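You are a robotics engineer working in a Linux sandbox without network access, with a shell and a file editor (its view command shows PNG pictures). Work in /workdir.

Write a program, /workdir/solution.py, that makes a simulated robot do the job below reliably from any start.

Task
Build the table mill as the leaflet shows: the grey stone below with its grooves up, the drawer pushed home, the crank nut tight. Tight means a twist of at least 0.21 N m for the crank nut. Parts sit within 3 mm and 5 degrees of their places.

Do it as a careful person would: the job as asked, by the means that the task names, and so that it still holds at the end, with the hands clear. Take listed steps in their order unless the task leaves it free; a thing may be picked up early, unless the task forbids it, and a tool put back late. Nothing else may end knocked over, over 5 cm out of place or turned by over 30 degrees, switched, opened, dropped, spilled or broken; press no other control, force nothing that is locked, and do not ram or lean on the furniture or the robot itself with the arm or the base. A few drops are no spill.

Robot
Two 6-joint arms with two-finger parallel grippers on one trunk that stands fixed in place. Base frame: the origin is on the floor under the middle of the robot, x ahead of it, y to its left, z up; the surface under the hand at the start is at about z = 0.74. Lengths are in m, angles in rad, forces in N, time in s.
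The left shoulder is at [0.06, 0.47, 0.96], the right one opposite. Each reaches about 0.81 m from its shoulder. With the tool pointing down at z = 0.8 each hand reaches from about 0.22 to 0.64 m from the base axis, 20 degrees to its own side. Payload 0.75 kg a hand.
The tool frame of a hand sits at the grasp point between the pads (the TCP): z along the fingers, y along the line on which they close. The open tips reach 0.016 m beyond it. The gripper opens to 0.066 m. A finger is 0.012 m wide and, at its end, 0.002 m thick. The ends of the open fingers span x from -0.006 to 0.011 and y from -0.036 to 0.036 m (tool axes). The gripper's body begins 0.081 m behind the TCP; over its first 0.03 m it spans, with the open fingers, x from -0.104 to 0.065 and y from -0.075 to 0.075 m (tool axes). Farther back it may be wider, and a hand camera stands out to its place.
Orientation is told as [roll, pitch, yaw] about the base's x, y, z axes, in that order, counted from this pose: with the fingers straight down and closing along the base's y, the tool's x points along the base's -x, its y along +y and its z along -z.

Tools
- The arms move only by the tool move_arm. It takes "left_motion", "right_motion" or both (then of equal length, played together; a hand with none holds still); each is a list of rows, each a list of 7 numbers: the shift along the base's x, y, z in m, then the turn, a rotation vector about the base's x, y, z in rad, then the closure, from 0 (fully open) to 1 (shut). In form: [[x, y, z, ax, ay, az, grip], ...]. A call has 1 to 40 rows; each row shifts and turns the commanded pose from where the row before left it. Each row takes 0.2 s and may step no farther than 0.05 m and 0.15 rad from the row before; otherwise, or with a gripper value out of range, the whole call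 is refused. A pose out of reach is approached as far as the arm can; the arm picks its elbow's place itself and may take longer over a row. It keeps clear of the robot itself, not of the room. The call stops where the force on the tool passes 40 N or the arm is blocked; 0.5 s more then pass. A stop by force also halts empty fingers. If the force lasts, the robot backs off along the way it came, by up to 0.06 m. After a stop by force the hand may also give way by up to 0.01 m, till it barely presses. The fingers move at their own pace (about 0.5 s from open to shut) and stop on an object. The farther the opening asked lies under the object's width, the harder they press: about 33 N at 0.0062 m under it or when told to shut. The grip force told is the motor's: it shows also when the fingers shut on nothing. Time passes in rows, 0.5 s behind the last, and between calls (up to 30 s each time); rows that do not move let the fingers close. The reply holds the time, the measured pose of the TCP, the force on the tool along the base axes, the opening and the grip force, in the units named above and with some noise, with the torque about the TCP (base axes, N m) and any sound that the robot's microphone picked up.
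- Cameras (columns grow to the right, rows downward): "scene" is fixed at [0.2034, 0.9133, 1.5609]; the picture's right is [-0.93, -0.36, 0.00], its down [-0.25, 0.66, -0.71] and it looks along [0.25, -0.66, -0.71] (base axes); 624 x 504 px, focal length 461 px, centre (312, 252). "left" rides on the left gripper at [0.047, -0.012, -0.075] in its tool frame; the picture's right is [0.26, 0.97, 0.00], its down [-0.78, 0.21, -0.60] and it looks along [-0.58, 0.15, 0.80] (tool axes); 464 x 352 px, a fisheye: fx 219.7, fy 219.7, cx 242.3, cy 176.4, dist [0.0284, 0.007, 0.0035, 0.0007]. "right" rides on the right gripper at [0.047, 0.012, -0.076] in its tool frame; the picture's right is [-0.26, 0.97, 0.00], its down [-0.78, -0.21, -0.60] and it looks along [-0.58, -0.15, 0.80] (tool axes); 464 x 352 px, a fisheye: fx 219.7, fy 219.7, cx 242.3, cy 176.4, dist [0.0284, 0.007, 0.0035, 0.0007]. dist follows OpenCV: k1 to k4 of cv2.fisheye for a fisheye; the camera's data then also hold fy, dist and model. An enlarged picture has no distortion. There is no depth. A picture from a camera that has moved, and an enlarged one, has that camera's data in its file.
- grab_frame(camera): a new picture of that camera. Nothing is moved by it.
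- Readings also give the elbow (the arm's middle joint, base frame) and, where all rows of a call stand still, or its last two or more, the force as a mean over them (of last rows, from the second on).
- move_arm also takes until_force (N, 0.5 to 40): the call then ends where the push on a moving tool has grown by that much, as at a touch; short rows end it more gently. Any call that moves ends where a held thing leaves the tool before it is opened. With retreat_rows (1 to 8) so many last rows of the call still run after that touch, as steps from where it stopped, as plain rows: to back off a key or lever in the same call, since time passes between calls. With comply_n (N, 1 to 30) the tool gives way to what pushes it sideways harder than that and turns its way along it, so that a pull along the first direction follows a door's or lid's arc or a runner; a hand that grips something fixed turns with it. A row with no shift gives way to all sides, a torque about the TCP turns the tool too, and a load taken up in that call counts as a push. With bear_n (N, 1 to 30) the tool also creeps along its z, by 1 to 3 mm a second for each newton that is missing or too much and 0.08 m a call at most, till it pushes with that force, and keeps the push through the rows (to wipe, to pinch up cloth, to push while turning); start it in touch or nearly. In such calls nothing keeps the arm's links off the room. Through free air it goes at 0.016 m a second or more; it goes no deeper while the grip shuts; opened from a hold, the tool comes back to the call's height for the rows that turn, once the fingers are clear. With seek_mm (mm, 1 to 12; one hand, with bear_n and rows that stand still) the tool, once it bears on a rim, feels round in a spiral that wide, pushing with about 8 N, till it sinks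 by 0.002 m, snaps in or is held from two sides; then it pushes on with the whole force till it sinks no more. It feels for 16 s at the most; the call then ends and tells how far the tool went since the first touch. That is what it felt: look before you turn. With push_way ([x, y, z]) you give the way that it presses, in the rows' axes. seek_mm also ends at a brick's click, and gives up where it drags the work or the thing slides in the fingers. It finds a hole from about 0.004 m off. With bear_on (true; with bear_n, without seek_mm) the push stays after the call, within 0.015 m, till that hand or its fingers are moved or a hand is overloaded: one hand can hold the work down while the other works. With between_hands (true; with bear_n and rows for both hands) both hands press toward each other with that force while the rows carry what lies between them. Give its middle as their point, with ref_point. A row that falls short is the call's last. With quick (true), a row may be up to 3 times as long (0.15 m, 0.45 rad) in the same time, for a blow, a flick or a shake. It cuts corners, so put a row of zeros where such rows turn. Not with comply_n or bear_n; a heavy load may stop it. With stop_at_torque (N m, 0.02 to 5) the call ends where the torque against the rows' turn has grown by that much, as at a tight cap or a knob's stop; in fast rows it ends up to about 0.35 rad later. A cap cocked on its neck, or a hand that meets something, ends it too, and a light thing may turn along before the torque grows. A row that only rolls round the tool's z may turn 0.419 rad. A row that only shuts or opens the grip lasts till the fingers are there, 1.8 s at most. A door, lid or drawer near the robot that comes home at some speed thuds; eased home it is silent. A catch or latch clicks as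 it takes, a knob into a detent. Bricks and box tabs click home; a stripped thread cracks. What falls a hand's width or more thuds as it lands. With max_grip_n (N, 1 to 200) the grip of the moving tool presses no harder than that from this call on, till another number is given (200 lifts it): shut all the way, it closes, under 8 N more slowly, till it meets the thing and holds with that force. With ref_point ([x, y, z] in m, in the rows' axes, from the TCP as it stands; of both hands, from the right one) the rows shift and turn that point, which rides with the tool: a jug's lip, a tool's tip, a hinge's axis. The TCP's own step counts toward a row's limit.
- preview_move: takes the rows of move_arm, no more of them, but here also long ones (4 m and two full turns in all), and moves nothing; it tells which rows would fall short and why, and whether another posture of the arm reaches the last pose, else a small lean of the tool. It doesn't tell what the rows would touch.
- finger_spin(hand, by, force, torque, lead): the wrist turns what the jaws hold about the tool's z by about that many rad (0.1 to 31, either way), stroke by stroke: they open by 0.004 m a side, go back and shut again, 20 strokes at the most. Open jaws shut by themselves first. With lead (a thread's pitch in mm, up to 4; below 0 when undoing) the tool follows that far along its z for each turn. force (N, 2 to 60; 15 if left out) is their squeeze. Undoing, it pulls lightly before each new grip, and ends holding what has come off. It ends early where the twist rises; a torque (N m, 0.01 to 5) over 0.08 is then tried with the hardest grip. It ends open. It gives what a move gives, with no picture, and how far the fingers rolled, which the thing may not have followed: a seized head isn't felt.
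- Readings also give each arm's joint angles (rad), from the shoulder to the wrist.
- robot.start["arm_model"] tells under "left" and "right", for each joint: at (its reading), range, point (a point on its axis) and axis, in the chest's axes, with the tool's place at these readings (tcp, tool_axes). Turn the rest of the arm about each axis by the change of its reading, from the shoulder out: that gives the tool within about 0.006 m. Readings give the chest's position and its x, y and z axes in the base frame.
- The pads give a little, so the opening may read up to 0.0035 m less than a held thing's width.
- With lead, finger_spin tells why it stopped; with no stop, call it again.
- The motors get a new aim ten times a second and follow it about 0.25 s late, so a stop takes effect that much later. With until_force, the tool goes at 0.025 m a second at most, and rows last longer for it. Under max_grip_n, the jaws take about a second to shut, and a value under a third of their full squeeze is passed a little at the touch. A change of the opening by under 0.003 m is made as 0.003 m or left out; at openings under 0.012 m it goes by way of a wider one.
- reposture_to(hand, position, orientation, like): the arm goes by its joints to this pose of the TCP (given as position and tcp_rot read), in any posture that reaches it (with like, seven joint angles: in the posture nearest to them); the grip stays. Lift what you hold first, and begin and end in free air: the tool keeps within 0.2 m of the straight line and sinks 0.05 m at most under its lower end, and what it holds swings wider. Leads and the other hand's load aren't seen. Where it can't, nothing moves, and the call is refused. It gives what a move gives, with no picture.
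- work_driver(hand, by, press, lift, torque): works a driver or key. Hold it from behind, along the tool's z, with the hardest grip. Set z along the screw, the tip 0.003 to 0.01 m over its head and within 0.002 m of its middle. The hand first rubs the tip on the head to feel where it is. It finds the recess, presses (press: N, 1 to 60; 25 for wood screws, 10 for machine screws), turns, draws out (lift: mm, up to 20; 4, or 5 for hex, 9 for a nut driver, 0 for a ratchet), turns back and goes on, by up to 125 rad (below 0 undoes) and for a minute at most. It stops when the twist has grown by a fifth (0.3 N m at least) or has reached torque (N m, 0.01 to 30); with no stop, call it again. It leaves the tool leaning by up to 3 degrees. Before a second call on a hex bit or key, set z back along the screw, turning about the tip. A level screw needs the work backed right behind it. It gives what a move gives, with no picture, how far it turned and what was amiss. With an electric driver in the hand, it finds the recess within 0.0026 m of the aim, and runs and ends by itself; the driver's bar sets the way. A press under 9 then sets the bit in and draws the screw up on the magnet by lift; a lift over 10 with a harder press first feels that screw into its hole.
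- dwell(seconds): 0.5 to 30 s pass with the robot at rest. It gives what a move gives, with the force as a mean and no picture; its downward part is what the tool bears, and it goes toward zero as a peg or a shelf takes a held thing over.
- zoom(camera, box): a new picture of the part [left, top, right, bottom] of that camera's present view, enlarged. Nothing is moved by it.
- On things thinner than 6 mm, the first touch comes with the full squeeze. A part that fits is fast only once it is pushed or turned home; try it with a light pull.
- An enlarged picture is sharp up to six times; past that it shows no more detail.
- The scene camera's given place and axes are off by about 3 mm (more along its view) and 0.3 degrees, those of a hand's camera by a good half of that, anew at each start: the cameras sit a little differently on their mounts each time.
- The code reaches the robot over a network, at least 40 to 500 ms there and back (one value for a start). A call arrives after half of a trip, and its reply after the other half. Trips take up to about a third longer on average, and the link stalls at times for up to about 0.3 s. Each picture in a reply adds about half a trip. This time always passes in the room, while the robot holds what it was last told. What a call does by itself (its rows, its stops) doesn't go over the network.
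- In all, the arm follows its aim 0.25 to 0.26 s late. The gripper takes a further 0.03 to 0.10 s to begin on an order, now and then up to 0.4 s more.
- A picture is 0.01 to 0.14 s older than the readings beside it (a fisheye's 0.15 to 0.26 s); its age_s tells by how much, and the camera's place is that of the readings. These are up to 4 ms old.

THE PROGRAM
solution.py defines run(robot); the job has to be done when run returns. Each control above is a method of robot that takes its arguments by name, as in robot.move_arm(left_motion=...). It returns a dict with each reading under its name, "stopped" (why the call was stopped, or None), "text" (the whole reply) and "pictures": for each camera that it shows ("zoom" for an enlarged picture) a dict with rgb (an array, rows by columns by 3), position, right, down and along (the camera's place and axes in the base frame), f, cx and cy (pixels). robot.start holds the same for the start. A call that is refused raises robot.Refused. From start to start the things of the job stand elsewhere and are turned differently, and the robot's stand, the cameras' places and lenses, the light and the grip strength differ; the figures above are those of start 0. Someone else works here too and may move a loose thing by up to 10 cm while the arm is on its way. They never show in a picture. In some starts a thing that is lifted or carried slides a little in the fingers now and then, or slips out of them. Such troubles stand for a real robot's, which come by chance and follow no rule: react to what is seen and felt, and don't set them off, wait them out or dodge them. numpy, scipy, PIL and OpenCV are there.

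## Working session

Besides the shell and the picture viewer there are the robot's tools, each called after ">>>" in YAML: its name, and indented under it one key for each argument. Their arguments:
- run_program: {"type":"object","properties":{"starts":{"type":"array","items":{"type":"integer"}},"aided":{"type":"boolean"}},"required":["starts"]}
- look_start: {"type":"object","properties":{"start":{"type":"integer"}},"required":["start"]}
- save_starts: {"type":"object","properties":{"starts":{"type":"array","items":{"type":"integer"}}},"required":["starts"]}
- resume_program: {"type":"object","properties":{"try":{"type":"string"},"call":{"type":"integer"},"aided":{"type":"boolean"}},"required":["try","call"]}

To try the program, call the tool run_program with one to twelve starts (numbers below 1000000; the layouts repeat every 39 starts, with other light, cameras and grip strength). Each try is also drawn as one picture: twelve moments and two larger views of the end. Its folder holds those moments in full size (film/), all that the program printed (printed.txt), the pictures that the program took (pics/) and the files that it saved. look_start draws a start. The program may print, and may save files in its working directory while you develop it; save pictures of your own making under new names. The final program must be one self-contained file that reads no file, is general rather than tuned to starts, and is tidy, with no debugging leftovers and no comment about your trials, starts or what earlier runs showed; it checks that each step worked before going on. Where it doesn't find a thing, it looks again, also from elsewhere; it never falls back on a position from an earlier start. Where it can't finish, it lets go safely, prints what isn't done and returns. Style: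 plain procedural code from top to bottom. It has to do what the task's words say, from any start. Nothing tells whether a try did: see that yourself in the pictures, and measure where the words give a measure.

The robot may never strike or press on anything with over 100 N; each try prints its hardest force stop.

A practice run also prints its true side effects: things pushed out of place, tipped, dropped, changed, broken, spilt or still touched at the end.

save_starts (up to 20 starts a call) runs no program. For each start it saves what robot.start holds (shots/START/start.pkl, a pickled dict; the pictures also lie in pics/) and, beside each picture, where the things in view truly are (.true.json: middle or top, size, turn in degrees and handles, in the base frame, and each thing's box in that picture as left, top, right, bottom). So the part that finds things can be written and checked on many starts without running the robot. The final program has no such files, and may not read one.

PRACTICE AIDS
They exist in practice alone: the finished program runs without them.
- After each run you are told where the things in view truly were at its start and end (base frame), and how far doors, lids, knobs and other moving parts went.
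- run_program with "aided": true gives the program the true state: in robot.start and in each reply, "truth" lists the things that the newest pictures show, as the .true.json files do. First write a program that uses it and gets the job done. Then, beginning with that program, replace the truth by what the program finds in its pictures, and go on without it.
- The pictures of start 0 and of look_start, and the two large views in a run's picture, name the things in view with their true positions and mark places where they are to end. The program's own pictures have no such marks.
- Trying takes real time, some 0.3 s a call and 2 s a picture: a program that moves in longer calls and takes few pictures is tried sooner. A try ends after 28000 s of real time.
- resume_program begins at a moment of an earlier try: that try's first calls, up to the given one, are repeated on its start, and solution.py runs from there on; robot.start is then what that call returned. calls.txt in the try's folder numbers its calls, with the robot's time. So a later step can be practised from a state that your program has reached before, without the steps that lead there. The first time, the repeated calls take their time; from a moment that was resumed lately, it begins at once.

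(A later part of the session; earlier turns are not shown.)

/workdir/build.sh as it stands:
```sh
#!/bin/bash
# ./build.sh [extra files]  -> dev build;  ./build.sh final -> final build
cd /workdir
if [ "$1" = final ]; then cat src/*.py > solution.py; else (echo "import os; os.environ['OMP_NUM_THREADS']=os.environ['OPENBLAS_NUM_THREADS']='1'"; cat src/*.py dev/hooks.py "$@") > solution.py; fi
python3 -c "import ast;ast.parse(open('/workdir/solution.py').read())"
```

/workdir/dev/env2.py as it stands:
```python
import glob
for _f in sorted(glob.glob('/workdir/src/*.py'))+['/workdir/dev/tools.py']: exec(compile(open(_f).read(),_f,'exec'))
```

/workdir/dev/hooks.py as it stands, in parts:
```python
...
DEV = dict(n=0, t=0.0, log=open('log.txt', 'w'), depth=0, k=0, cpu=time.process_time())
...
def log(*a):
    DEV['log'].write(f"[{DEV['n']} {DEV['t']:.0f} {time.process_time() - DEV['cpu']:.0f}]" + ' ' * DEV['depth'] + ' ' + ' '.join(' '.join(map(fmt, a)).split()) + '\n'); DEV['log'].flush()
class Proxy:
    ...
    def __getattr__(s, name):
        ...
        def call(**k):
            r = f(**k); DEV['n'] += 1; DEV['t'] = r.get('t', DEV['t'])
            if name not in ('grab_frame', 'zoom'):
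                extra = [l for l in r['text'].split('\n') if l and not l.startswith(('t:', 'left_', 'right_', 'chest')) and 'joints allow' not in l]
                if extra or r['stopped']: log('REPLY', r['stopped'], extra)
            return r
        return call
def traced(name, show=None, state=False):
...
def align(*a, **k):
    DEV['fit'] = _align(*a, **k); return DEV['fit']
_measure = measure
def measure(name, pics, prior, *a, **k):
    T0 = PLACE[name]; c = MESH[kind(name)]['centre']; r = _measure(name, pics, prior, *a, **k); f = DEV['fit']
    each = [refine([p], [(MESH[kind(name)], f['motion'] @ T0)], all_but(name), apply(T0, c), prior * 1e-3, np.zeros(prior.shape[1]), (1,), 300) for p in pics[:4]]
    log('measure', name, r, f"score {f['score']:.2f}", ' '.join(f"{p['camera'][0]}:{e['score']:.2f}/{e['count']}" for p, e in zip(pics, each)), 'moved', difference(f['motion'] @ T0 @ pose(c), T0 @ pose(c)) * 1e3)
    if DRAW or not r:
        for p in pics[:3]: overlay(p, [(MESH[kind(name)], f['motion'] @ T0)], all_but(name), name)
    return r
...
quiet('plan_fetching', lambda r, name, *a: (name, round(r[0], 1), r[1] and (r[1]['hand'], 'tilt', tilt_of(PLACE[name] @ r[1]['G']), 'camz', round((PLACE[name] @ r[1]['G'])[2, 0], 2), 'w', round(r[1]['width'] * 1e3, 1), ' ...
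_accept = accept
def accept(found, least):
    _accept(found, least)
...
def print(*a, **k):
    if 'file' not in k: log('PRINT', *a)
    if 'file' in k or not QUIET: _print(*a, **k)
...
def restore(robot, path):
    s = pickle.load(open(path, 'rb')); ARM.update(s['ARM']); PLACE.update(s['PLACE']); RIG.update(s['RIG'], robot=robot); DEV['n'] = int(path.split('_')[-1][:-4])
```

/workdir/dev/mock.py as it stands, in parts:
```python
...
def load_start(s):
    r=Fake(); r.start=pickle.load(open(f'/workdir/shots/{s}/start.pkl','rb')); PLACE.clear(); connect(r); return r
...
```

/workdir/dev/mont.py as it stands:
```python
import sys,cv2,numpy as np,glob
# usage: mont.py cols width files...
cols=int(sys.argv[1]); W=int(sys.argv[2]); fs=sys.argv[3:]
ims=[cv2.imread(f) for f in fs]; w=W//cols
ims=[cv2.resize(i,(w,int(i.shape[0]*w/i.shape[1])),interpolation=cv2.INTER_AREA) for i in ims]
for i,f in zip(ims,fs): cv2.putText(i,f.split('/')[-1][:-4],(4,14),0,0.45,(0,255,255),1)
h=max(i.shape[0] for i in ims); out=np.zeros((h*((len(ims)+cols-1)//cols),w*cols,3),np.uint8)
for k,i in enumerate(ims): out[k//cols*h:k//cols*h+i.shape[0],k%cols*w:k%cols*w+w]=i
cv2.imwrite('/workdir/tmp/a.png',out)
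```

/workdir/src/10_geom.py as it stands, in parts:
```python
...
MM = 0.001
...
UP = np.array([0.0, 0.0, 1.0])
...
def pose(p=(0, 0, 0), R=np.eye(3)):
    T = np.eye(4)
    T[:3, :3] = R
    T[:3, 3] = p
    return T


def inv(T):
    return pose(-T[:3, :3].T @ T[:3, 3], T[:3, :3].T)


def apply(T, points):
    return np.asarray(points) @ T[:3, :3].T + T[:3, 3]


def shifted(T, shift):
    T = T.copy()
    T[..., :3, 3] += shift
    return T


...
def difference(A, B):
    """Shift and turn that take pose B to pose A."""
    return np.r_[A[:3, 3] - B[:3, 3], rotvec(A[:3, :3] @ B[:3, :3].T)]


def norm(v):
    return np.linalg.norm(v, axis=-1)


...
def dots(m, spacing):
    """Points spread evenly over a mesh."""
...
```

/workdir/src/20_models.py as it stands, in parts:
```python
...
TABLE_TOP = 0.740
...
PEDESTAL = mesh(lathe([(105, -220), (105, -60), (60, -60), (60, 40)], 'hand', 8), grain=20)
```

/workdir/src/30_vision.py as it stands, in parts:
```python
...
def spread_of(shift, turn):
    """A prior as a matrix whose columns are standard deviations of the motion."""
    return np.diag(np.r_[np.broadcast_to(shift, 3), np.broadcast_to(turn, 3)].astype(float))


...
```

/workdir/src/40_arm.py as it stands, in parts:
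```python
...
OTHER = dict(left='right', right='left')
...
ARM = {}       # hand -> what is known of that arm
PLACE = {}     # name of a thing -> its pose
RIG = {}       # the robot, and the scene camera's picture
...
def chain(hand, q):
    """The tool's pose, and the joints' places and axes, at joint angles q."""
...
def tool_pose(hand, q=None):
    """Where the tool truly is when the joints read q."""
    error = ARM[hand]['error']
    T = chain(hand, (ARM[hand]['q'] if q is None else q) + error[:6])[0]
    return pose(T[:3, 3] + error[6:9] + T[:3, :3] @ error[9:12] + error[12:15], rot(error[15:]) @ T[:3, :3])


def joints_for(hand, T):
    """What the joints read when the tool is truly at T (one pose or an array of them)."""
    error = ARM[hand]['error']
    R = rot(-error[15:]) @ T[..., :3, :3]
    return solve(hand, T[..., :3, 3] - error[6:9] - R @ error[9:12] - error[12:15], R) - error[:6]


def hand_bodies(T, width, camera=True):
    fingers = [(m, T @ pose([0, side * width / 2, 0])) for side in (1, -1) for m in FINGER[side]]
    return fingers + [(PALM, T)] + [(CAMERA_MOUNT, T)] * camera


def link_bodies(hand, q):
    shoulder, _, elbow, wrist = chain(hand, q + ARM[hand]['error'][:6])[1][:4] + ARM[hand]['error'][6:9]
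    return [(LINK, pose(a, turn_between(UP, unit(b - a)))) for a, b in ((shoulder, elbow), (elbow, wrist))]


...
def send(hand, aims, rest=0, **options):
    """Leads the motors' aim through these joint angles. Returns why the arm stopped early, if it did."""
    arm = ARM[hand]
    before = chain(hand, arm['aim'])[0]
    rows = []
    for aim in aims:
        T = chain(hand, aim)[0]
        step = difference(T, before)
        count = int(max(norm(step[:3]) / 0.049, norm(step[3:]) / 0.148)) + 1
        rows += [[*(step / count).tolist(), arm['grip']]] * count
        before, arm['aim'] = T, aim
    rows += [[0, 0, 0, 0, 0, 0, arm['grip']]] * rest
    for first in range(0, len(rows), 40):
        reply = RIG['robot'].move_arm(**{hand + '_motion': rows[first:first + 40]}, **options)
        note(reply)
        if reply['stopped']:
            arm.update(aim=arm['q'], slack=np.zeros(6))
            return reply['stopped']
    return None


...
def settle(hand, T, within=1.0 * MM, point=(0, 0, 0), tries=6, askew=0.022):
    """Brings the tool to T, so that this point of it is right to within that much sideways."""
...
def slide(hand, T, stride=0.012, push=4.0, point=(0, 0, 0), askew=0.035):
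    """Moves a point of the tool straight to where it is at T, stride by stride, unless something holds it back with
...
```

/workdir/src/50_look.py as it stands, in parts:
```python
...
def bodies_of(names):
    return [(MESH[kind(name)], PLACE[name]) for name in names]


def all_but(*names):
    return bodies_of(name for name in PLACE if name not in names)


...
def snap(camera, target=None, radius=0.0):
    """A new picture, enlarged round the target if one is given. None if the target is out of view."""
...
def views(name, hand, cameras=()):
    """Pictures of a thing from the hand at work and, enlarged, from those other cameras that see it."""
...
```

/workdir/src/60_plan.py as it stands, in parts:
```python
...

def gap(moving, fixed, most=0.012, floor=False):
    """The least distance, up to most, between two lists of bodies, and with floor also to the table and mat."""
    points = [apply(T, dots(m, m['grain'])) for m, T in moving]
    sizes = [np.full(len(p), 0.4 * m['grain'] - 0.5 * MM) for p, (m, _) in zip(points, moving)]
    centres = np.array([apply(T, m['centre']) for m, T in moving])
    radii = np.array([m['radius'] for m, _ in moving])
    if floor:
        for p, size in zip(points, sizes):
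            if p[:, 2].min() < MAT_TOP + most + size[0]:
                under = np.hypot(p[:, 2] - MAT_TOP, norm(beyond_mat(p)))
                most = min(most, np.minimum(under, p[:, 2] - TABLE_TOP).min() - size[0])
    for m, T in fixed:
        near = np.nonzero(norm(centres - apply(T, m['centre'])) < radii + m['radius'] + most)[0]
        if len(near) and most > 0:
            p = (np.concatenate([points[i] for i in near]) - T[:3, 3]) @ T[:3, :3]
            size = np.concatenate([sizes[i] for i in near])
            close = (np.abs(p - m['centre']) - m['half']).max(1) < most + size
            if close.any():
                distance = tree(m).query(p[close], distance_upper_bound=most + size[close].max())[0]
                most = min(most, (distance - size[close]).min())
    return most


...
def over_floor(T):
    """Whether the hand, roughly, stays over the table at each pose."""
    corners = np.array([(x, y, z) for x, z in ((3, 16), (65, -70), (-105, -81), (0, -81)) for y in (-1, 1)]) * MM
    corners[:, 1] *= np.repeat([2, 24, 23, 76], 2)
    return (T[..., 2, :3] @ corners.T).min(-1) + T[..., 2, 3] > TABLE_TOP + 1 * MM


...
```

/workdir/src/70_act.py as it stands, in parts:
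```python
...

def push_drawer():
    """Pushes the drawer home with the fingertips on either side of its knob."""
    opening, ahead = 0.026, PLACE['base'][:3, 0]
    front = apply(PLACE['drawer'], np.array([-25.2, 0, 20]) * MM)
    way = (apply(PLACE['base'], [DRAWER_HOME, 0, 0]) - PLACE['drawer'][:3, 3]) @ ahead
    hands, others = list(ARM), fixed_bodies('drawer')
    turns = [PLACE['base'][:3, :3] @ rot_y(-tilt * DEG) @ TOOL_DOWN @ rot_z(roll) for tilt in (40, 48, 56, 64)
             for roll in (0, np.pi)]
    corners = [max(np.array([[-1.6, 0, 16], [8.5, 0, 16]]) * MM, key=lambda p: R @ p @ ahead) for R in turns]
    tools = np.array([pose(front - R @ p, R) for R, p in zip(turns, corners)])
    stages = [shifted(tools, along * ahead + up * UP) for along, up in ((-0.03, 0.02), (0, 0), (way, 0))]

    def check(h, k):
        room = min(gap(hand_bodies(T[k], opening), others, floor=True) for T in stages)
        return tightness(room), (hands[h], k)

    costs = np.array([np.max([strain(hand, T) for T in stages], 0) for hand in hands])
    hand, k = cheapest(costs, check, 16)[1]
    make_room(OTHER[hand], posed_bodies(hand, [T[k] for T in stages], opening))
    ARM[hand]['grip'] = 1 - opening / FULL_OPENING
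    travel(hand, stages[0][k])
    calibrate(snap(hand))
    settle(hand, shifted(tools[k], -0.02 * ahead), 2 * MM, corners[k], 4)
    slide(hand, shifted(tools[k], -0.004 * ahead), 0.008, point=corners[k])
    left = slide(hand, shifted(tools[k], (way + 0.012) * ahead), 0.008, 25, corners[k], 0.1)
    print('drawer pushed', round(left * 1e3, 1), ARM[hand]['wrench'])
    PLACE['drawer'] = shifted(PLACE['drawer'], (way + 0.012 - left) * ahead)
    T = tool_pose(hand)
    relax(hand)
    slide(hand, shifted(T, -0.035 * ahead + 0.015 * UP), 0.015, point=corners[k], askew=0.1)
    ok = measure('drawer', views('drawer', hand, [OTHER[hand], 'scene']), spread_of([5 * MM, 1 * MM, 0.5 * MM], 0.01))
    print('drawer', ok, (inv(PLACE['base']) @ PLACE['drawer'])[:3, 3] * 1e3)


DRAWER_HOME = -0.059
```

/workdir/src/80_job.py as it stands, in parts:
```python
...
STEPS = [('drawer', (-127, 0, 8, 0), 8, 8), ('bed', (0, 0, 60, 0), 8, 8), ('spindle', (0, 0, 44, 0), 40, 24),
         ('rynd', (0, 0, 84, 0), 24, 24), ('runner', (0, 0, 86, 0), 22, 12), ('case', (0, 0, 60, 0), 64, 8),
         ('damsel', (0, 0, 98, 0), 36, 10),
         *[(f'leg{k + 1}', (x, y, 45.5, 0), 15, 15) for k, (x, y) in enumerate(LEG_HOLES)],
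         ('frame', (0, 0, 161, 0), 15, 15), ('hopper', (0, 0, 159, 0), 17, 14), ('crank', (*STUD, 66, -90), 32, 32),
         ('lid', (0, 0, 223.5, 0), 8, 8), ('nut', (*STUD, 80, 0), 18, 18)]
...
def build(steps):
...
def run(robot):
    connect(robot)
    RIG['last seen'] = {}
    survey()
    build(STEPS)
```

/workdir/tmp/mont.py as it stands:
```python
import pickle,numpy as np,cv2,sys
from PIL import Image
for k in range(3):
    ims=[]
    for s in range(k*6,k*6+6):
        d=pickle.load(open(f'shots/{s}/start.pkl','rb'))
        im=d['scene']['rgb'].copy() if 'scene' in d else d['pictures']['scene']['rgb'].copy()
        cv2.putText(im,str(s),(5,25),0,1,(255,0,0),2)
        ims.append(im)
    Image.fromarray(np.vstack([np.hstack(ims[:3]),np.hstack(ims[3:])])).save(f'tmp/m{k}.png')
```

```bash
cd /workdir && export OMP_NUM_THREADS=1 OPENBLAS_NUM_THREADS=1 && cat > tmp/k1.py <<'EOF'
exec(open('dev/mock.py').read())
import re, collections
load_start(0)
o=pickle.load(open('runs/022_start0/prev.pkl','rb'))
why=collections.Counter(); hits=[]; free=[]
for h,T,t,q in o:
    m=re.search(r'\(row (\d+): (.*?); short by ([\d.]+) m and ([\d.]+)',t)
    if not m: why['ok']+=1; free.append((h,shifted(T,[-.36,0,0]))); continue
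    k=int(m[1]); why[m[2][:30]]+=1
    if k>5:
        X=shifted(T,[-.01*(k-4)+float(m[3]),0,0])
        if 'body' in m[2]: hits.append((h,X,k,float(m[3])))
print(why)
pickle.dump((hits,free),open('tmp/hits.pkl','wb'))
for h,X,k,s in sorted(hits,key=lambda a:a[1][2,3])[::4]:
    q=joints_for(h,X); _,pl,_=chain(h,q)
    print(h[0],k,s,'tcp',X[:3,3].round(3),'wr',pl[3].round(3),'r',np.hypot(*pl[3][:2]).round(3),'el',pl[2].round(2),q.round(1))
EOF
python3 tmp/k1.py
```

```text
Counter({'ok': 293, "the arm would meet the robot's": 122, 'joint 6 at its end (1 is at th': 63, 'joint 5 at its end (1 is at th': 10, 'joint 4 at its end (1 is at th': 8, "the arm can't take that pose f": 4})
l 14 0.009 tcp [0.289 0.084 0.761] wr [0.205 0.101 0.941] r 0.229 el [0.14 0.27 1.18] [-1.2  0.6  1.9  0.8  0.5 -0.7]
l 25 0.004 tcp [ 0.222 -0.07   0.763] wr [0.233 0.029 0.936] r 0.235 el [0.15 0.24 1.14] [-1.2  0.8  1.5 -0.6  0.4  2.1]
l 24 0.012 tcp [0.252 0.008 0.768] wr [0.214 0.091 0.946] r 0.232 el [0.14 0.27 1.18] [-1.2  0.6  1.9  0.1  0.2 -0.3]
r 19 0.006 tcp [ 0.28  -0.306  0.773] wr [ 0.215 -0.357  0.955] r 0.417 el [ 0.15 -0.4   1.24] [ 0.6  0.2  2.7  3.   0.2 -0.9]
l 15 0.008 tcp [0.311 0.101 0.775] wr [ 0.175 -0.005  0.875] r 0.175 el [0.13 0.2  1.09] [-1.3  0.9  1.4  0.9  1.5  0.2]
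r 12 0.01 tcp [ 0.29  -0.339  0.778] wr [ 0.267 -0.484  0.913] r 0.553 el [ 0.23 -0.48  1.21] [-0.1  0.4  2.6  1.6  0.8  0.9]
l 27 0.005 tcp [0.221 0.093 0.781] wr [0.204 0.099 0.98 ] r 0.227 el [0.13 0.29 1.2 ] [-1.2  0.5  1.9  0.1  0.7  1.7]
l 7 0.004 tcp [ 0.341 -0.09   0.783] wr [ 0.183 -0.017  0.88 ] r 0.184 el [0.13 0.2  1.08] [-1.3  1.   1.3  1.6  0.7  0.6]
r 22 0.008 tcp [ 0.249 -0.138  0.787] wr [ 0.224 -0.169  0.983] r 0.281 el [ 0.14 -0.33  1.22] [ 1.1  0.4  2.1 -0.1  0.5  2.5]
r 24 0.005 tcp [ 0.244 -0.059  0.792] wr [ 0.227 -0.143  0.973] r 0.268 el [ 0.14 -0.31  1.21] [ 1.1  0.4  2.   0.4  0.3 -1.6]
l 21 0.011 tcp [0.236 0.34  0.793] wr [0.237 0.385 0.988] r 0.453 el [0.12 0.44 1.26] [-0.4  0.   2.7 -0.5  0.4  1.1]
l 17 0.008 tcp [ 0.27  -0.033  0.797] wr [ 0.162 -0.032  0.965] r 0.165 el [0.11 0.22 1.12] [-1.4  0.8  1.3  0.7  1.  -2. ]
l 19 0.004 tcp [0.215 0.054 0.801] wr [0.151 0.019 0.987] r 0.153 el [0.1  0.25 1.17] [-1.4  0.6  1.6  0.4  1.1  1.4]
l 19 0.011 tcp [0.284 0.284 0.802] wr [0.114 0.253 0.901] r 0.277 el [0.11 0.29 1.2 ] [-1.3  0.5  2.6  1.6  1.  -3.1]
l 21 0.004 tcp [0.21  0.28  0.808] wr [0.218 0.412 0.958] r 0.466 el [0.15 0.44 1.25] [-0.4  0.1  2.8 -1.6  0.7 -2.1]
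l 15 0.009 tcp [0.292 0.212 0.81 ] wr [0.16  0.188 0.958] r 0.247 el [0.11 0.32 1.22] [-1.2  0.3  2.3  1.2  0.8  1.8]
l 23 0.01 tcp [ 0.245 -0.012  0.812] wr [0.217 0.094 0.979] r 0.236 el [0.14 0.29 1.19] [-1.2  0.5  1.9 -0.4  0.2 -1.7]
l 29 0.01 tcp [0.197 0.209 0.817] wr [0.189 0.203 1.017] r 0.277 el [0.11 0.38 1.25] [-1.1  0.2  2.3  0.1  0.7 -1.1]
l 13 0.009 tcp [0.281 0.127 0.818] wr [0.155 0.063 0.959] r 0.168 el [0.11 0.26 1.18] [-1.3  0.6  1.8  0.8  1.2  2. ]
r 14 0.005 tcp [0.303 0.005 0.821] wr [0.129 0.008 0.92 ] r 0.129 el [ 0.1  -0.21  1.12] [ 1.4  0.8  1.5 -1.2  1.1 -2.4]
r 22 0.004 tcp [ 0.249 -0.127  0.825] wr [ 0.171 -0.176  1.003] r 0.245 el [ 0.1  -0.35  1.24] [ 1.2  0.2  2.2 -0.8  0.4 -0.1]
l 18 0.012 tcp [ 0.24  -0.054  0.83 ] wr [ 0.156 -0.033  1.01 ] r 0.16 el [0.11 0.23 1.14] [-1.4  0.7  1.3  0.5  1.   0.4]
r 14 0.005 tcp [ 0.334 -0.214  0.834] wr [ 0.212 -0.117  0.959] r 0.242 el [ 0.14 -0.29  1.19] [ 1.2  0.5  2.  -0.9  1.2 -1.2]
r 19 0.005 tcp [ 0.246 -0.122  0.837] wr [ 0.143 -0.04   0.987] r 0.149 el [ 0.1  -0.26  1.18] [ 1.4  0.6  1.7 -0.6  1.3 -2. ]
l 18 0.009 tcp [0.265 0.218 0.838] wr [0.196 0.377 0.938] r 0.425 el [0.17 0.4  1.24] [-0.6  0.2  2.8 -2.5  1.   1. ]
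l 13 0.004 tcp [0.342 0.298 0.841] wr [0.181 0.245 0.947] r 0.304 el [0.13 0.34 1.23] [-1.1  0.3  2.5  1.5  1.   1.1]
l 28 0.008 tcp [0.211 0.278 0.846] wr [0.096 0.248 1.007] r 0.266 el [0.07 0.41 1.26] [-1.4  0.   2.6  0.9  0.9 -2.8]
l 26 0.008 tcp [0.19  0.191 0.851] wr [0.077 0.165 1.014] r 0.182 el [0.07 0.36 1.24] [-1.5  0.2  2.3  0.8  1.  -2.5]
r 26 0.008 tcp [0.204 0.116 0.862] wr [ 0.164 -0.001  1.018] r 0.164 el [ 0.11 -0.25  1.17] [ 1.4  0.6  1.5 -0.2  0.4  2.5]
r 22 0.013 tcp [ 0.217 -0.337  0.892] wr [ 0.199 -0.493  1.015] r 0.532 el [ 0.04 -0.47  1.26] [-0.2 -0.3  2.8  1.1  1.1 -0.4]
l 33 0.013 tcp [0.124 0.346 0.926] wr [-0.005  0.348  1.078] r 0.348 el [0.11 0.57 1.24] [-2.1 -0.6  2.7  0.6  1.4 -2.7]
```

```bash
cd /workdir && export OMP_NUM_THREADS=1 OPENBLAS_NUM_THREADS=1 && cat > tmp/k2.py <<'EOF'
exec(open('dev/mock.py').read())
from scipy.optimize import least_squares
load_start(0)
hits,free=pickle.load(open('tmp/hits.pkl','rb'))
P=np.concatenate([apply(T,m['V']) for m,T in hand_bodies(np.eye(4),.066)])
own=np.concatenate([[i]*len(m['V']) for i,(m,T) in enumerate(hand_bodies(np.eye(4),.066))])
def sd(X,x0,z0):
    p=apply(X,P); a=np.c_[p[:,0]-x0,p[:,2]-z0]
    d=np.where((a>0).any(1),norm(np.maximum(a,0)),a.max(1)); return d.min(),d.argmin()
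H=[(h,X) for h,X,k,s in hits if abs(X[1,3])<.25]
for x0 in (.12,.14,.16,.18,.2):
  print(x0,[ (z0,(np.percentile([sd(X,x0,z0)[0] for h,X in H],[5,25,50,75,95])*1e3).round().tolist()) for z0 in (.80,.82,.84,.86)])
EOF
python3 tmp/k2.py
```

```text
0.12 [(0.8, [47.0, 56.0, 61.0, 64.0, 69.0]), (0.82, [31.0, 43.0, 51.0, 55.0, 63.0]), (0.84, [13.0, 29.0, 43.0, 48.0, 59.0]), (0.86, [-4.0, 18.0, 31.0, 44.0, 54.0])]
0.14 [(0.8, [31.0, 40.0, 46.0, 49.0, 54.0]), (0.82, [19.0, 30.0, 35.0, 39.0, 45.0]), (0.84, [4.0, 18.0, 26.0, 30.0, 40.0]), (0.86, [-7.0, 5.0, 17.0, 25.0, 38.0])]
0.16 [(0.8, [17.0, 26.0, 31.0, 35.0, 39.0]), (0.82, [10.0, 16.0, 20.0, 23.0, 31.0]), (0.84, [-3.0, 5.0, 11.0, 16.0, 23.0]), (0.86, [-16.0, -4.0, 3.0, 8.0, 19.0])]
0.18 [(0.8, [-0.0, 12.0, 19.0, 24.0, 30.0]), (0.82, [-4.0, 2.0, 6.0, 9.0, 14.0]), (0.84, [-10.0, -5.0, -3.0, 1.0, 11.0]), (0.86, [-23.0, -15.0, -10.0, -5.0, 2.0])]
0.2 [(0.8, [-17.0, 1.0, 8.0, 16.0, 27.0]), (0.82, [-20.0, -9.0, -2.0, 1.0, 9.0]), (0.84, [-24.0, -18.0, -14.0, -11.0, -6.0]), (0.86, [-30.0, -25.0, -23.0, -19.0, -9.0])]
```

```bash
cd /workdir && python3 dev/mont.py 2 640 runs/021_start0/film/04*.png runs/021_start0/film/05*.png
```

```text
(no output)
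```

View /workdir/tmp/a.png

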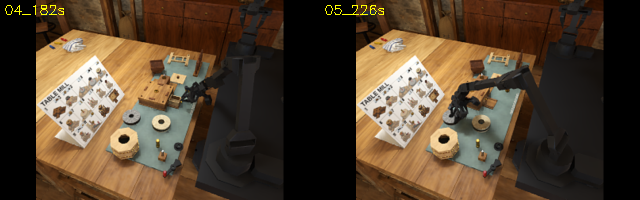

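```bash
cd /workdir && export OMP_NUM_THREADS=1 OPENBLAS_NUM_THREADS=1 && cat >> tmp/k2.py <<'EOF'
P=np.concatenate([apply(T,dots(m,.008)) for m,T in hand_bodies(np.eye(4),.066)])
print()
r=least_squares(lambda v:[sd(X,v[0],v[1])[0]-v[2] for h,X in H],[.18,.825,.005],loss='soft_l1',f_scale=.003); print(r.x, (np.percentile(r.fun,[0,5,50,95,100])*1e3).round(1))
x0,z0,mg=r.x
for h,X,k,s in hits:
    d,i=sd(X,x0,z0)
    if d-mg>.008:
        q=joints_for(h,X); p=apply(X,P); sh=ARM[h]['shoulder']; rr=np.hypot(*(p-sh)[:,:2].T); j=rr.argmin()
        print(h[0],round(d*1e3),'ped gap',round(gap(hand_bodies(X,.066),[(PEDESTAL,pose(sh))],.1)*1e3),'upper',round(gap(hand_bodies(X,.066),link_bodies(h,q)[:1],.1)*1e3),'r',rr[j].round(3),'z',p[j,2].round(3),q.round(2), (P[i]*1e3).round())
print('free',np.sort([round(sd(X,x0,z0)[0]*1e3) for h,X in free])[:12], np.sort([round(gap(hand_bodies(X,.066),[(PEDESTAL,pose(ARM[h]['shoulder']))],.1)*1e3) for h,X in free])[:12])
EOF
python3 tmp/k2.py | tail -n +7
```

```text
[ 0.1864  0.8385 -0.0082] [-11.5  -4.8   0.1   4.1   9.6]
l 39 ped gap 0 upper 49 r 0.086 z 0.916 [-0.52 -0.44  2.82 -0.41  0.21 -2.37] [-13.  49. -15.]
l 0 ped gap 44 upper 100 r 0.158 z 0.843 [-1.09  0.54  2.55  1.77  0.98  1.84] [ -24.   76. -112.]
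l 48 ped gap 1 upper 37 r 0.069 z 1.005 [-2.   -0.4   2.6   0.37  1.35 -2.16] [  8. -33.  16.]
r 1 ped gap 100 upper 100 r 0.234 z 0.829 [ 1.25  0.51  2.4  -1.78  0.93  2.97] [  28.   -9. -129.]
r 69 ped gap -3 upper 15 r 0.028 z 1.021 [-0.27 -0.86  3.01  1.23  1.23 -0.22] [-18. -55. -28.]
l 36 ped gap 10 upper 35 r 0.073 z 0.953 [-1.65 -0.2   2.81  1.29  1.15  2.2 ] [13. 46. -9.]
l 12 ped gap -2 upper 83 r 0.105 z 0.888 [ 0.2   0.01  2.72 -1.38  1.05 -1.18] [-105.   -8.  -81.]
l 62 ped gap -2 upper 12 r 0.043 z 0.995 [-2.06 -0.57  2.73  0.63  1.39 -2.68] [ 8. 33. 16.]
r 25 ped gap -1 upper 55 r 0.091 z 0.915 [-0.16 -0.28  2.83  1.13  1.05 -0.42] [  8. -33.  16.]
l 23 ped gap -1 upper 28 r 0.052 z 1.022 [ 0.17 -0.47  3.01 -1.2   1.12  1.26] [ 8. 33. 16.]
free [-6 -2 -1 -1  0  0  1  3  4  5  6  6] [-1  4  8 12 17 18 19 25 25 25 28 31]
```

```bash
cd /workdir && python3 - <<'EOF'
import numpy as np
np.set_printoptions(precision=3,suppress=True,linewidth=200)
for f in ('020_start0','020_start5','021_start0'):
    L=[l.split() for l in open(f'runs/{f}/joints.txt')]
    for h in ('left','right'):
        A=np.array([[float(x) for x in l[2:]] for l in L if l[0]==h])
        if f.startswith('021') and h=='left': A=A[:45]
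        print(f,h,len(A)); print(((A[::max(1,len(A)//9),6:12]-A[::max(1,len(A)//9),:6])*1e3).round().astype(int).tolist())
EOF
```

```text
020_start0 left 38
[[-20, -15, 16, 17, -5, -3], [-11, -4, 2, 23, -17, -15], [-5, -41, 33, 17, -51, -15], [-13, -5, 15, 17, -40, -19], [-6, -4, 5, 18, -32, -14], [-6, -38, 14, 20, -35, -21], [-4, 21, -25, -6, 13, 3], [5, 19, -27, -6, 13, 9], [1, 8, -34, -7, 18, 3], [2, -6, -39, -4, 19, -1]]
020_start0 right 8
[[20, -20, 37, -21, -20, 3], [10, 10, 14, -18, -26, 26], [-12, 18, -13, 16, -10, -12], [16, 13, -18, -33, -9, 28], [17, 0, 9, -22, -39, 6], [19, -25, 38, -28, -50, 16], [20, -22, 22, -22, -22, 18], [-22, 75, -67, 19, 0, 0]]
020_start5 left 22
[[-12, -13, 12, 3, -4, 2], [16, 10, -11, -26, -16, 16], [-10, 1, -11, 12, -3, -3], [-10, -8, 0, 7, -3, -15], [10, 11, -46, -17, 17, 15], [13, 17, -52, -17, 22, 17], [6, 14, -49, -16, 20, 13], [10, 8, -21, -11, 11, 5], [10, 4, -24, -13, 14, 5], [8, -18, -36, -14, 24, 14], [8, -14, -53, -13, 26, 12]]
020_start5 right 7
[[27, -20, 37, -22, -19, 9], [4, 5, 18, -21, -25, 22], [-12, 17, -13, 14, -6, -6], [16, 7, -1, -37, -20, 33], [15, -2, 6, -27, -32, 12], [17, -31, 46, -26, -53, 15], [23, -20, 21, -24, -20, 23]]
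021_start0 left 45
[[-7, 37, 10, 95, -24, -110], [92, 355, 128, 825, -371, -827], [124, 348, 117, 835, -409, -787], [139, 332, 103, 618, -419, -556], [144, 291, 111, 189, -412, -141], [205, 192, 217, -193, -541, 251], [214, 271, 129, -526, -344, 668], [224, 280, 85, -532, -349, 679], [209, 191, 159, -474, -377, 599]]
021_start0 right 4
[[-4, -6, 64, -20, -61, -8], [3, 60, -30, -63, -13, 76], [12, 57, -45, -50, -15, 65], [11, 44, -31, -24, -48, 24]]
```

```bash
cd /workdir && python3 - <<'EOF'
def sub(p,a,b,n=1):
    s=open(p).read(); assert a in s,(p,a); open(p,'w').write(s.replace(a,b,n))
sub('src/60_plan.py','''def gap(moving, fixed, most=0.012, floor=False):
    """The least distance, up to most, between two lists of bodies, and with floor also to the table and mat."""''','''def off_platform(points):
    """How far the points are from the robot's own platform, less the margin that the arms keep from it."""
    out = points[..., [0, 2]] - [0.18, 0.83]
    return norm(np.maximum(out, 0)) - 0.014


def gap(moving, fixed, most=0.012, floor=False):
    """The least distance, up to most, between two lists of bodies; with floor, also to table, mat and platform."""''')
sub('src/60_plan.py','''                most = min(most, np.minimum(under, p[:, 2] - TABLE_TOP).min() - size[0])
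''','''                most = min(most, np.minimum(under, p[:, 2] - TABLE_TOP).min() - size[0])
            most = min(most, off_platform(p).min())
''')
sub('src/60_plan.py','''    """Whether the hand, roughly, stays over the table at each pose."""
    corners = np.array([(x, y, z) for x, z in ((3, 16), (65, -70), (-105, -81), (0, -81)) for y in (-1, 1)]) * MM
    corners[:, 1] *= np.repeat([2, 24, 23, 76], 2)
    return (T[..., 2, :3] @ corners.T).min(-1) + T[..., 2, 3] > TABLE_TOP + 1 * MM
''','''    """Whether the hand, roughly, stays off the table and the platform at each pose."""
    corners = np.array([(x, side * y, z) for x, y, z in ((3, 2, 16), (65, 24, -70), (-105, 23, -81), (0, 76, -81))
                        for side in (-1, 1)]) * MM
    points = np.swapaxes(T[..., :3, :3] @ corners.T + T[..., :3, 3:], -1, -2)
    return np.minimum(points[..., 2] - TABLE_TOP, off_platform(points)).min(-1) > 1 * MM
''')
sub('src/40_arm.py','''        if reply['stopped']:
            arm.update(aim=arm['q'], slack=np.zeros(6))
            return reply['stopped']
''','''        if reply['stopped'] or 'out of reach' in reply['text']:
            arm.update(aim=arm['q'], slack=np.zeros(6))
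            return reply['stopped'] or 'out of reach'
''')
sub('src/50_look.py','''def measure(name, pics''','''def check_base():
    """Sees whether the base, with what is on it, has slid."""
    names = ['base'] + RIG['mounted']
    pic = snap('scene', apply(PLACE['base'], [-0.02, -0.03, 0.05]), 0.16)
    fit = align([pic], bodies_of(names), all_but(*names), PLACE['base'][:3, 3],
                spread_of([3 * MM, 3 * MM, 0], [0, 0, 0.02]), enough=0.5)
    if fit['score'] > 0.35 and fit['count'] > 150:
        PLACE.update({name: fit['motion'] @ PLACE[name] for name in names})


def measure(name, pics''')
sub('src/70_act.py',"for tilt in (40, 48, 56, 64)","for tilt in (24, 32, 40, 48, 56)")
sub('src/70_act.py',"((-0.03, 0.02), (0, 0), (way, 0))]","((-0.015, 0.025), (-0.012, 0), (way, 0))]")
sub('src/70_act.py',"settle(hand, shifted(tools[k], -0.02 * ahead), 2 * MM, corners[k], 4)","settle(hand, stages[1][k], 2 * MM, corners[k], 4)")
s=open('src/70_act.py').read()
a=s.index("    left = slide(hand, shifted(tools[k], (way + 0.012)"); b=s.index("DRAWER_HOME = ")
s=s[:a]+'''    slide(hand, shifted(tools[k], (way - 0.008) * ahead), 0.008, 5, corners[k], 0.1)
    left = slide(hand, shifted(tools[k], (way + 0.006) * ahead), 0.003, 2, corners[k], 0.1)
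    print('drawer pushed', round(left * 1e3, 1), ARM[hand]['wrench'])
    PLACE['drawer'] = shifted(PLACE['drawer'], (way + 0.006 - left) * ahead)
    T = tool_pose(hand)
    slide(hand, shifted(T, -0.035 * ahead + 0.015 * UP), 0.015, point=corners[k], askew=0.1)
    check_base()
    ok = measure('drawer', views('drawer', hand, [OTHER[hand], 'scene']), spread_of([5 * MM, 1 * MM, 0.5 * MM], 0.01))
    print('drawer', ok, (inv(PLACE['base']) @ PLACE['drawer'])[:3, 3] * 1e3)


'''+s[b:]
open('src/70_act.py','w').write(s)
sub('src/80_job.py','''            push_drawer()
''','''            push_drawer()
        RIG['mounted'].append(name)
        check_base()
''')
sub('src/80_job.py',"    RIG['last seen'] = {}\n","    RIG.update({'last seen': {}, 'mounted': []})\n")
sub('dev/hooks.py',"_accept = accept\n","""_check_base = check_base
def check_base():
    T = PLACE['base']; _check_base(); log('check_base', f"{DEV['fit']['score']:.2f}/{DEV['fit']['count']}", difference(PLACE['base'], T)[[0, 1, 5]] * 1e3)
_accept = accept
""")
sub('dev/hooks.py',"RIG.update(s['RIG'], robot=robot)","RIG.update({'mounted': []}); RIG.update(s['RIG'], robot=robot)")
sub('dev/hooks.py',"""                if extra or r['stopped']: log('REPLY', r['stopped'], extra)
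""","""                if extra or r['stopped']: log('REPLY', r['stopped'], extra)
            if DEV.get('until', 1e9) < DEV['t']: raise RuntimeError('time')
""")
EOF
cat > dev/e4.py <<'EOF'
def main(robot):
    restore(robot, '/workdir/runs/020_start0/dbg/state_82.pkl')
    DEV['until'] = 750
    push_drawer()
    RIG['mounted'].append('drawer')
    build(STEPS[1:7])
EOF
./build.sh dev/e4.py
```

```text
(no output)
```

>>> resume_program:
  try: "020_start0"
  call: 82

```text
start 0: the program ran to its end; ended at 745 s after 465 calls; force stops 0; side effects: none; picture: runs/023_start0/film.png
truly, at the start (base frame, m): flour drawer middle [0.305, -0.043, 0.768], turned 116.0 degrees; bed stone middle [0.597, 0.356, 0.764], turned -52.0 degrees; mill spindle middle [0.35, 0.52, 0.784], turned -90.0 degrees; iron rynd middle [0.296, 0.436, 0.759], turned 98.0 degrees; runner stone middle [0.424, 0.34, 0.767], turned 158.0 degrees; stone case middle [0.54, 0.53, 0.789], turned -103.0 degrees; brass damsel middle [0.393, 0.47, 0.779], turned 149.0 degrees; turned leg middle [0.35, -0.165, 0.817], turned -90.0 degrees; turned leg middle [0.35, -0.215, 0.817], turned -90.0 degrees; turned leg middle [0.35, -0.265, 0.817], turned -90.0 degrees; turned leg middle [0.35, -0.315, 0.817], turned -90.0 degrees; hopper frame middle [0.521, -0.32, 0.758], turned 8.0 degrees; mill hopper middle [0.627, -0.109, 0.788], turned -151.0 degrees; hopper lid middle [0.455, -0.075, 0.767], turned -90.0 degrees; crank handle middle [0.292, 0.558, 0.775], turned 65.0 degrees; crank nut middle [0.36, 0.025, 0.761], turned -90.0 degrees
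truly, at the end (base frame, m): flour drawer middle [0.467, 0.156, 0.776], turned -90.0 degrees; iron rynd middle [0.527, 0.155, 0.843], turned -38.0 degrees; runner stone middle [0.528, 0.154, 0.853], turned -129.0 degrees; stone case middle [0.526, 0.154, 0.849], turned -90.0 degrees; brass damsel middle [0.528, 0.154, 0.877], turned 25.0 degrees; turned leg middle [0.35, -0.165, 0.817], turned -90.0 degrees; turned leg middle [0.35, -0.215, 0.817], turned -90.0 degrees; turned leg middle [0.35, -0.265, 0.817], turned -90.0 degrees; turned leg middle [0.35, -0.315, 0.817], turned -90.0 degrees; hopper frame middle [0.521, -0.32, 0.758], turned 7.0 degrees; mill hopper middle [0.627, -0.109, 0.788], turned -151.0 degrees; hopper lid middle [0.455, -0.075, 0.767], turned -90.0 degrees; crank handle middle [0.292, 0.558, 0.775], turned 65.0 degrees; crank nut middle [0.36, 0.025, 0.761], turned -90.0 degrees; mill frame middle [0.49, 0.11, 0.801], turned -90.0 degrees; mill parts board middle [0.455, 0.11, 0.758], turned -90.0 degrees
```

View /workdir/runs/023_start0/film.png

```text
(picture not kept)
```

```bash
cd /workdir && grep -E "PRINT|check_base|REPLY|Setback|> |plan_" runs/023_start0/log.txt | cut -c1-170 | head -90
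```

```text
[82 0 0] > push_drawer
[99 188 2]  PRINT drawer pushed 7.8 [-3 -0.5 3.7 0.1 0 0]
[103 193 2]  check_base 0.71/700 [0.1 -0.1 -0.5]
[106 193 2]  PRINT drawer True [-57.7 0.8 8.4]
[106 193 2] > mount bed 0.008 0.008
[106 193 5]  plan_fetching (0) bed 3.2 left tilt 22 camz 0.38 w 40.7 at [-23.9 17.9 25.7]
[106 193 5]  > take bed
[119 221 8]   set_opening (1) left 0.0 -> 39.2
[126 228 8]  > set_down left 0.008 0.008
[147 256 11]   PRINT bed on seat [1.8 -0.7 4.1 -7.8 -4.4 -18.9]
[166 274 12]   PRINT bed on seat [1.3 0.2 3.5 -10.5 -11.4 -16.6]
[187 296 12]   PRINT bed on seat [1.5 -1.7 4.6 -18.5 -14 -35.9]
[202 310 13]   PRINT bed on seat [0.8 0.6 -0.6 -4.7 -2.9 -17.5]
[205 315 13]   set_opening (1) left 50.2 -> 50.8
[213 322 14]   PRINT bed let go True [-0.7 1.3 -0.6 1.8 -2.6 -5.4]
[214 322 14] check_base 0.67/700 [0.1 0 -0.2]
[214 322 14] > mount spindle 0.04 0.024
[214 322 16]  plan_fetching (0) spindle 0.9 left tilt 15 camz 0.26 w 9.8 at [4.7 0 62]
[214 322 16]  > take spindle
[226 345 17]   set_opening (1) left 0.0 -> 8.6
[232 351 17]  > set_down left 0.04 0.024
[257 384 19]   PRINT spindle on seat [0.1 -0.2 -1 26.8 10.7 -0.6]
[260 389 19]   set_opening (1) left 19.6 -> 19.4
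[271 399 20]   PRINT spindle let go True [-1 0.9 0.3 9.6 10 -0.5]
[272 399 20] check_base 0.70/700 [0 0 0.3]
[272 399 20] > mount rynd 0.024 0.024
[272 399 23]  plan_fetching (0) rynd 2.5 left tilt 15 camz 0.26 w 31.9 at [5.2 -1.4 20.5]
[272 399 23]  > take rynd
[284 421 23]   set_opening (1) left 0.0 -> 28.8
[290 427 24]  > set_down left 0.024 0.024
[314 459 26]   PRINT rynd on seat [3 -0.8 0.6 -17.5 -10 -19.1]
[317 464 26]   set_opening (1) left 39.8 -> 40.0
[325 472 26]   PRINT rynd let go True [1.6 0.6 0.2 -1.2 0.3 -8.5]
[326 472 26] check_base 0.68/700 [0 0 -0.1]
[326 472 26] > mount runner 0.022 0.012
[326 472 28]  plan_fetching (0) runner 1.4 left tilt 8 camz -0.15 w 34.6 at [31.1 -10 35.3]
[326 472 28]  > take runner
[338 492 29]   set_opening (1) left 0.0 -> 33.1
[345 499 29]  > set_down left 0.022 0.012
[366 524 31]   PRINT runner on seat [2.2 -1.1 -0.4 -4.7 -0.7 -6.4]
[369 529 31]   set_opening (1) left 44.1 -> 43.9
[377 536 32]   PRINT runner let go True [2.8 -1.9 -0.4 0.6 -4.4 -24.5]
[378 536 32] check_base 0.67/700 [0 -0.1 -0.3]
[378 536 32] > mount case 0.064 0.008
[378 536 32]  plan_fetching (0) case 1.2 left tilt 0 camz -0.0 w 36.7 at [2.5 44.6 77]
[378 536 32]  > take case
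[391 556 33]   set_opening (1) left 0.0 -> 36.4
[397 562 34]  > set_down left 0.005 0.005
[418 583 35]   PRINT case on seat [2 -0.2 0.8 -5.2 0.9 0.1]
[421 588 35]   set_opening (1) left 47.4 -> 47.5
[429 595 35]   PRINT case let go True [1.2 0.1 0.1 1.9 -2.1 -3.7]
[429 595 36]  plan_fetching (0) case 1.2 left tilt 0 camz -0.0 w 36.7 at [2.5 44.6 77]
[429 595 36]  > take case
[443 613 36]   set_opening (1) left 0.0 -> 36.4
[449 619 36]  > set_down left 0.064 0.008
[480 658 39]   PRINT case on seat [-0.7 -0.5 0 3.6 1.3 -4.6]
[483 663 39]   set_opening (1) left 47.4 -> 47.5
[490 669 40]   PRINT case let go True [1.1 -0.6 0.2 2.2 -2.9 -0.7]
[491 669 40] check_base 0.70/700 [0.1 -0.1 0.1]
[491 669 40] > mount damsel 0.036000000000000004 0.01
[491 669 40]  plan_fetching (0) damsel 0.7 left tilt 15 camz -0.26 w 17.5 at [0 0.1 56.3]
[491 669 40]  > take damsel
[503 689 41]   set_opening (1) left 0.0 -> 16.6
[509 695 42]  > set_down left 0.036000000000000004 0.01
[536 732 44]   PRINT damsel on seat [1.2 -0.3 0.3 -6.5 -3.3 -20.6]
[539 737 44]   set_opening (1) left 27.6 -> 27.7
[546 743 45]   PRINT damsel let go True [3 -0.9 0.3 -0.9 1.5 -22]
[547 743 45] check_base 0.69/700 [0 0 0]
```

```bash
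cd /workdir && awk '/^\[126 /,/^\[213 /' runs/023_start0/log.txt | grep -v calibrate | cut -c1-150 | head -48;  awk '/^\[290 /,/^\[325 /' runs/023_start0/log.txt | grep -v calibrate | cut -c1-150
```

```text
[126 228 8]   measure bed True score 0.66 l:0.70/281 s:0.62/300 moved [2.4 0.2 -2.5 136.7 -95.6 9.6]
[126 228 8]  > set_down left 0.008 0.008
[127 236 9]   travel (1) left [0.8 -0.7 -0.8 0.1 9.8 -7.9]
[128 241 10]   travel (1) right [9.3 15.2 11.7 23.4 -19.6 -11.2]
[131 241 10]   measure bed True score 0.67 l:0.75/260 r:0.61/300 s:0.68/300 moved [-0.2 0 -0.9 -13.7 -6.4 0.2]
[132 243 10]   settle (1) left [1.7 -0.3 -0.3 0.8 2.2 -5.5]
[133 245 10]   slide (1) left left 0.5 [-1 -0.2 -0.7 -0.1 1.2 2.6] [-9.3 6.5 -3.5]
[136 245 10]   measure bed True score 0.67 l:0.78/263 r:0.60/300 s:0.67/300 moved [0.1 0 0.2 -1.7 0.7 -1.9]
[137 247 11]   settle (1) left [0.2 0.5 -1.4 1.8 -0.2 5.9]
[139 250 11]   slide (2) left left -0.4 [1.5 -0.3 0.4 6 3.4 11] [2.6 -2.7 -3.1]
[141 252 11]   settle (2) left [-0.5 0.6 0 2.4 -0.1 6.7]
[144 256 11]   slide (3) left left 4.9 [-0.1 0.9 -4.8 11 3.8 13.4] [-8.2 3.6 8.6]
[147 256 11]   measure bed True score 0.68 l:0.79/261 r:0.58/300 s:0.68/300 moved [0 0 0.2 0.5 -2.1 -5.8]
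[147 256 11]   PRINT bed on seat [1.8 -0.7 4.1 -7.8 -4.4 -18.9]
[149 260 11]   relax (2) left [0.8 -0.8 0.7]
[154 266 11]   slide (5) left left -0.8 [0.3 0.3 -0.9 -9.6 -19.9 14.7] [-1.8 1.2 -7.6]
[157 266 11]   measure bed True score 0.67 l:0.75/263 r:0.63/300 s:0.66/300 moved [0 0.1 0.2 6.1 -0.7 -3]
[158 269 11]   settle (1) left [1.2 -0.2 3.7 -6.3 -6.3 4]
[159 270 11]   slide (1) left left 1.2 [-0.4 1.1 -1.6 0.3 2.6 6.8] [6.8 -5.9 -5.6]
[160 271 11]   settle (1) left [0.2 -0.3 0.4 0.8 2.4 7.6]
[163 274 11]   slide (3) left left 4.4 [0.6 0 -4.4 8.9 11.4 14.2] [-1.7 0.7 7]
[166 274 12]   measure bed True score 0.68 l:0.78/262 r:0.59/300 s:0.69/300 moved [0 -0.1 -0.2 -3 -0.1 -4]
[166 274 12]   PRINT bed on seat [1.3 0.2 3.5 -10.5 -11.4 -16.6]
[168 278 12]   relax (2) left [-0.7 0.5 -2.5]
[174 286 12]   slide (6) left left -1.4 [-0.3 1.3 -1.5 1.4 -12.2 13.2] [0.1 -0.2 -8.8]
[177 286 12]   measure bed True score 0.68 l:0.77/263 r:0.64/300 s:0.65/300 moved [0 0.1 0.2 5 -2.2 1.1]
[178 288 12]   settle (1) left [1 1.6 -0.5 1.8 -4.2 21.9]
[180 290 12]   slide (2) left left 0.7 [0 0.7 -0.6 12 4 26.4] [5.7 -5.5 -4.8]
[180 290 12]   settle (0) left [0 0.7 -1.6 12 4 26.4]
[184 296 12]   slide (4) left left 5.6 [0.5 0.5 -5.6 19.1 14.8 29.3] [-10.5 6.9 9.2]
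[187 296 12]   measure bed True score 0.67 l:0.78/262 r:0.59/300 s:0.69/300 moved [0.1 0 -0.2 -1.9 0.3 -7.6]
[187 296 12]   PRINT bed on seat [1.5 -1.7 4.6 -18.5 -14 -35.9]
[189 299 12]   relax (2) left [0.7 -0.3 -0.9]
[192 303 12]   slide (3) left left 0.5 [-1.5 -1 0.7 -2.4 -11 24] [-7.3 5.2 -5.2]
[195 303 13]   measure bed True score 0.67 l:0.78/261 r:0.58/300 s:0.67/300 moved [-0.1 0 -0.1 -1.6 -1.1 -0.8]
[196 306 13]   settle (1) left [1.1 0.3 3.1 -5.3 2.4 7.1]
[197 307 13]   slide (1) left left -0.2 [-0.2 -0.4 0.1 2.9 6.8 9] [1.5 -1.8 -2.3]
[197 307 13]   settle (0) left [-0.2 -0.4 -0.9 2.9 6.8 9]
[199 310 13]   slide (2) left left 0.4 [2.1 0.8 -0.4 7.6 5.1 18.8] [-11.3 7.1 0.7]
[202 310 13]   measure bed True score 0.79 l:0.78/235 r:0.73/270 s:0.86/300 moved [0.1 0 0.1 0.8 0.9 -1.5]
[202 310 13]   PRINT bed on seat [0.8 0.6 -0.6 -4.7 -2.9 -17.5]
[204 314 13]   relax (2) left [-2 2.3 -1.9]
[205 315 13]   set_opening (1) left 50.2 -> 50.8
[208 318 13]   slide (3) left left 0.5 [-0.9 0.4 0.4 -14.1 -12.8 -8.4] [3.9 -2.6 -1.4]
[210 322 13]   slide (2) left left 0.3 [-1.2 -0.3 0.1 -20.3 -19.7 -7.3] [0.3 0 -4.1]
[213 322 13]   measure bed True score 0.76 l:0.67/165 r:0.74/286 s:0.80/300 moved [2.2 0.4 0.7 3.8 -10.3 6.6]
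[290 427 23]   measure rynd True score 0.75 l:0.76/257 s:0.75/300 moved [0 0.2 -0.2 4.7 2.1 0.8]
[290 427 24]  > set_down left 0.024 0.024
[291 437 24]   travel (1) left [4.9 3.6 17.6 -33.2 -40.9 -10.9]
[292 440 25]   travel (1) right [3.8 -4.4 3.3 -24.2 4.7 -34.5]
[295 440 25]   measure rynd True score 0.78 l:0.76/257 r:0.88/220 s:0.72/217 moved [-0.2 0 -0.5 7.4 -2.5 -1.4]
[296 443 25]   settle (1) left [0.2 -1.5 2.9 -0.9 -3.6 -2.6]
[297 444 25]   slide (1) left left -0.2 [1 0.2 0.2 7.1 2.8 2] [7.6 -5.4 0.7]
[300 444 25]   measure rynd True score 0.80 l:0.75/258 r:0.88/220 s:0.78/223 moved [0 0 -0.1 -3.2 0.8 0.4]
[300 444 25]   settle (0) left [-0.8 0.7 -3.1 10.3 1.7 -0.7]
[304 450 25]   slide (4) left left -0.5 [0.1 -0.2 0.5 16.3 8.5 10.2] [3.8 -3.4 0]
[304 450 25]   settle (0) left [0.1 -0.2 -0.5 16.3 8.5 10.2]
[311 459 26]   slide (7) left left 7.8 [-1.1 1 -7.8 21.3 19.4 18.4] [-10.5 6.4 11.1]
[314 459 26]   measure rynd True score 0.80 l:0.77/240 r:0.85/209 s:0.79/219 moved [0.1 0 0.4 2.7 9.4 -2.4]
[314 459 26]   PRINT rynd on seat [3 -0.8 0.6 -17.5 -10 -19.1]
[316 463 26]   relax (2) left [1.2 -1.7 -0.9]
[317 464 26]   set_opening (1) left 39.8 -> 40.0
[320 468 26]   slide (3) left left -3.7 [-1.6 1.9 -3.8 -9.6 -5 -9.7] [-2.9 2.8 -2.3]
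[322 472 26]   slide (2) left left 0.9 [-0.8 0.1 0.7 -17.2 -10.3 -15.8] [1.3 -1.8 -4.7]
[325 472 26]   measure rynd True score 0.85 l:0.91/186 r:0.87/226 s:0.79/300 moved [2.2 -0.6 -0.1 10.1 3.6 9.3]
```

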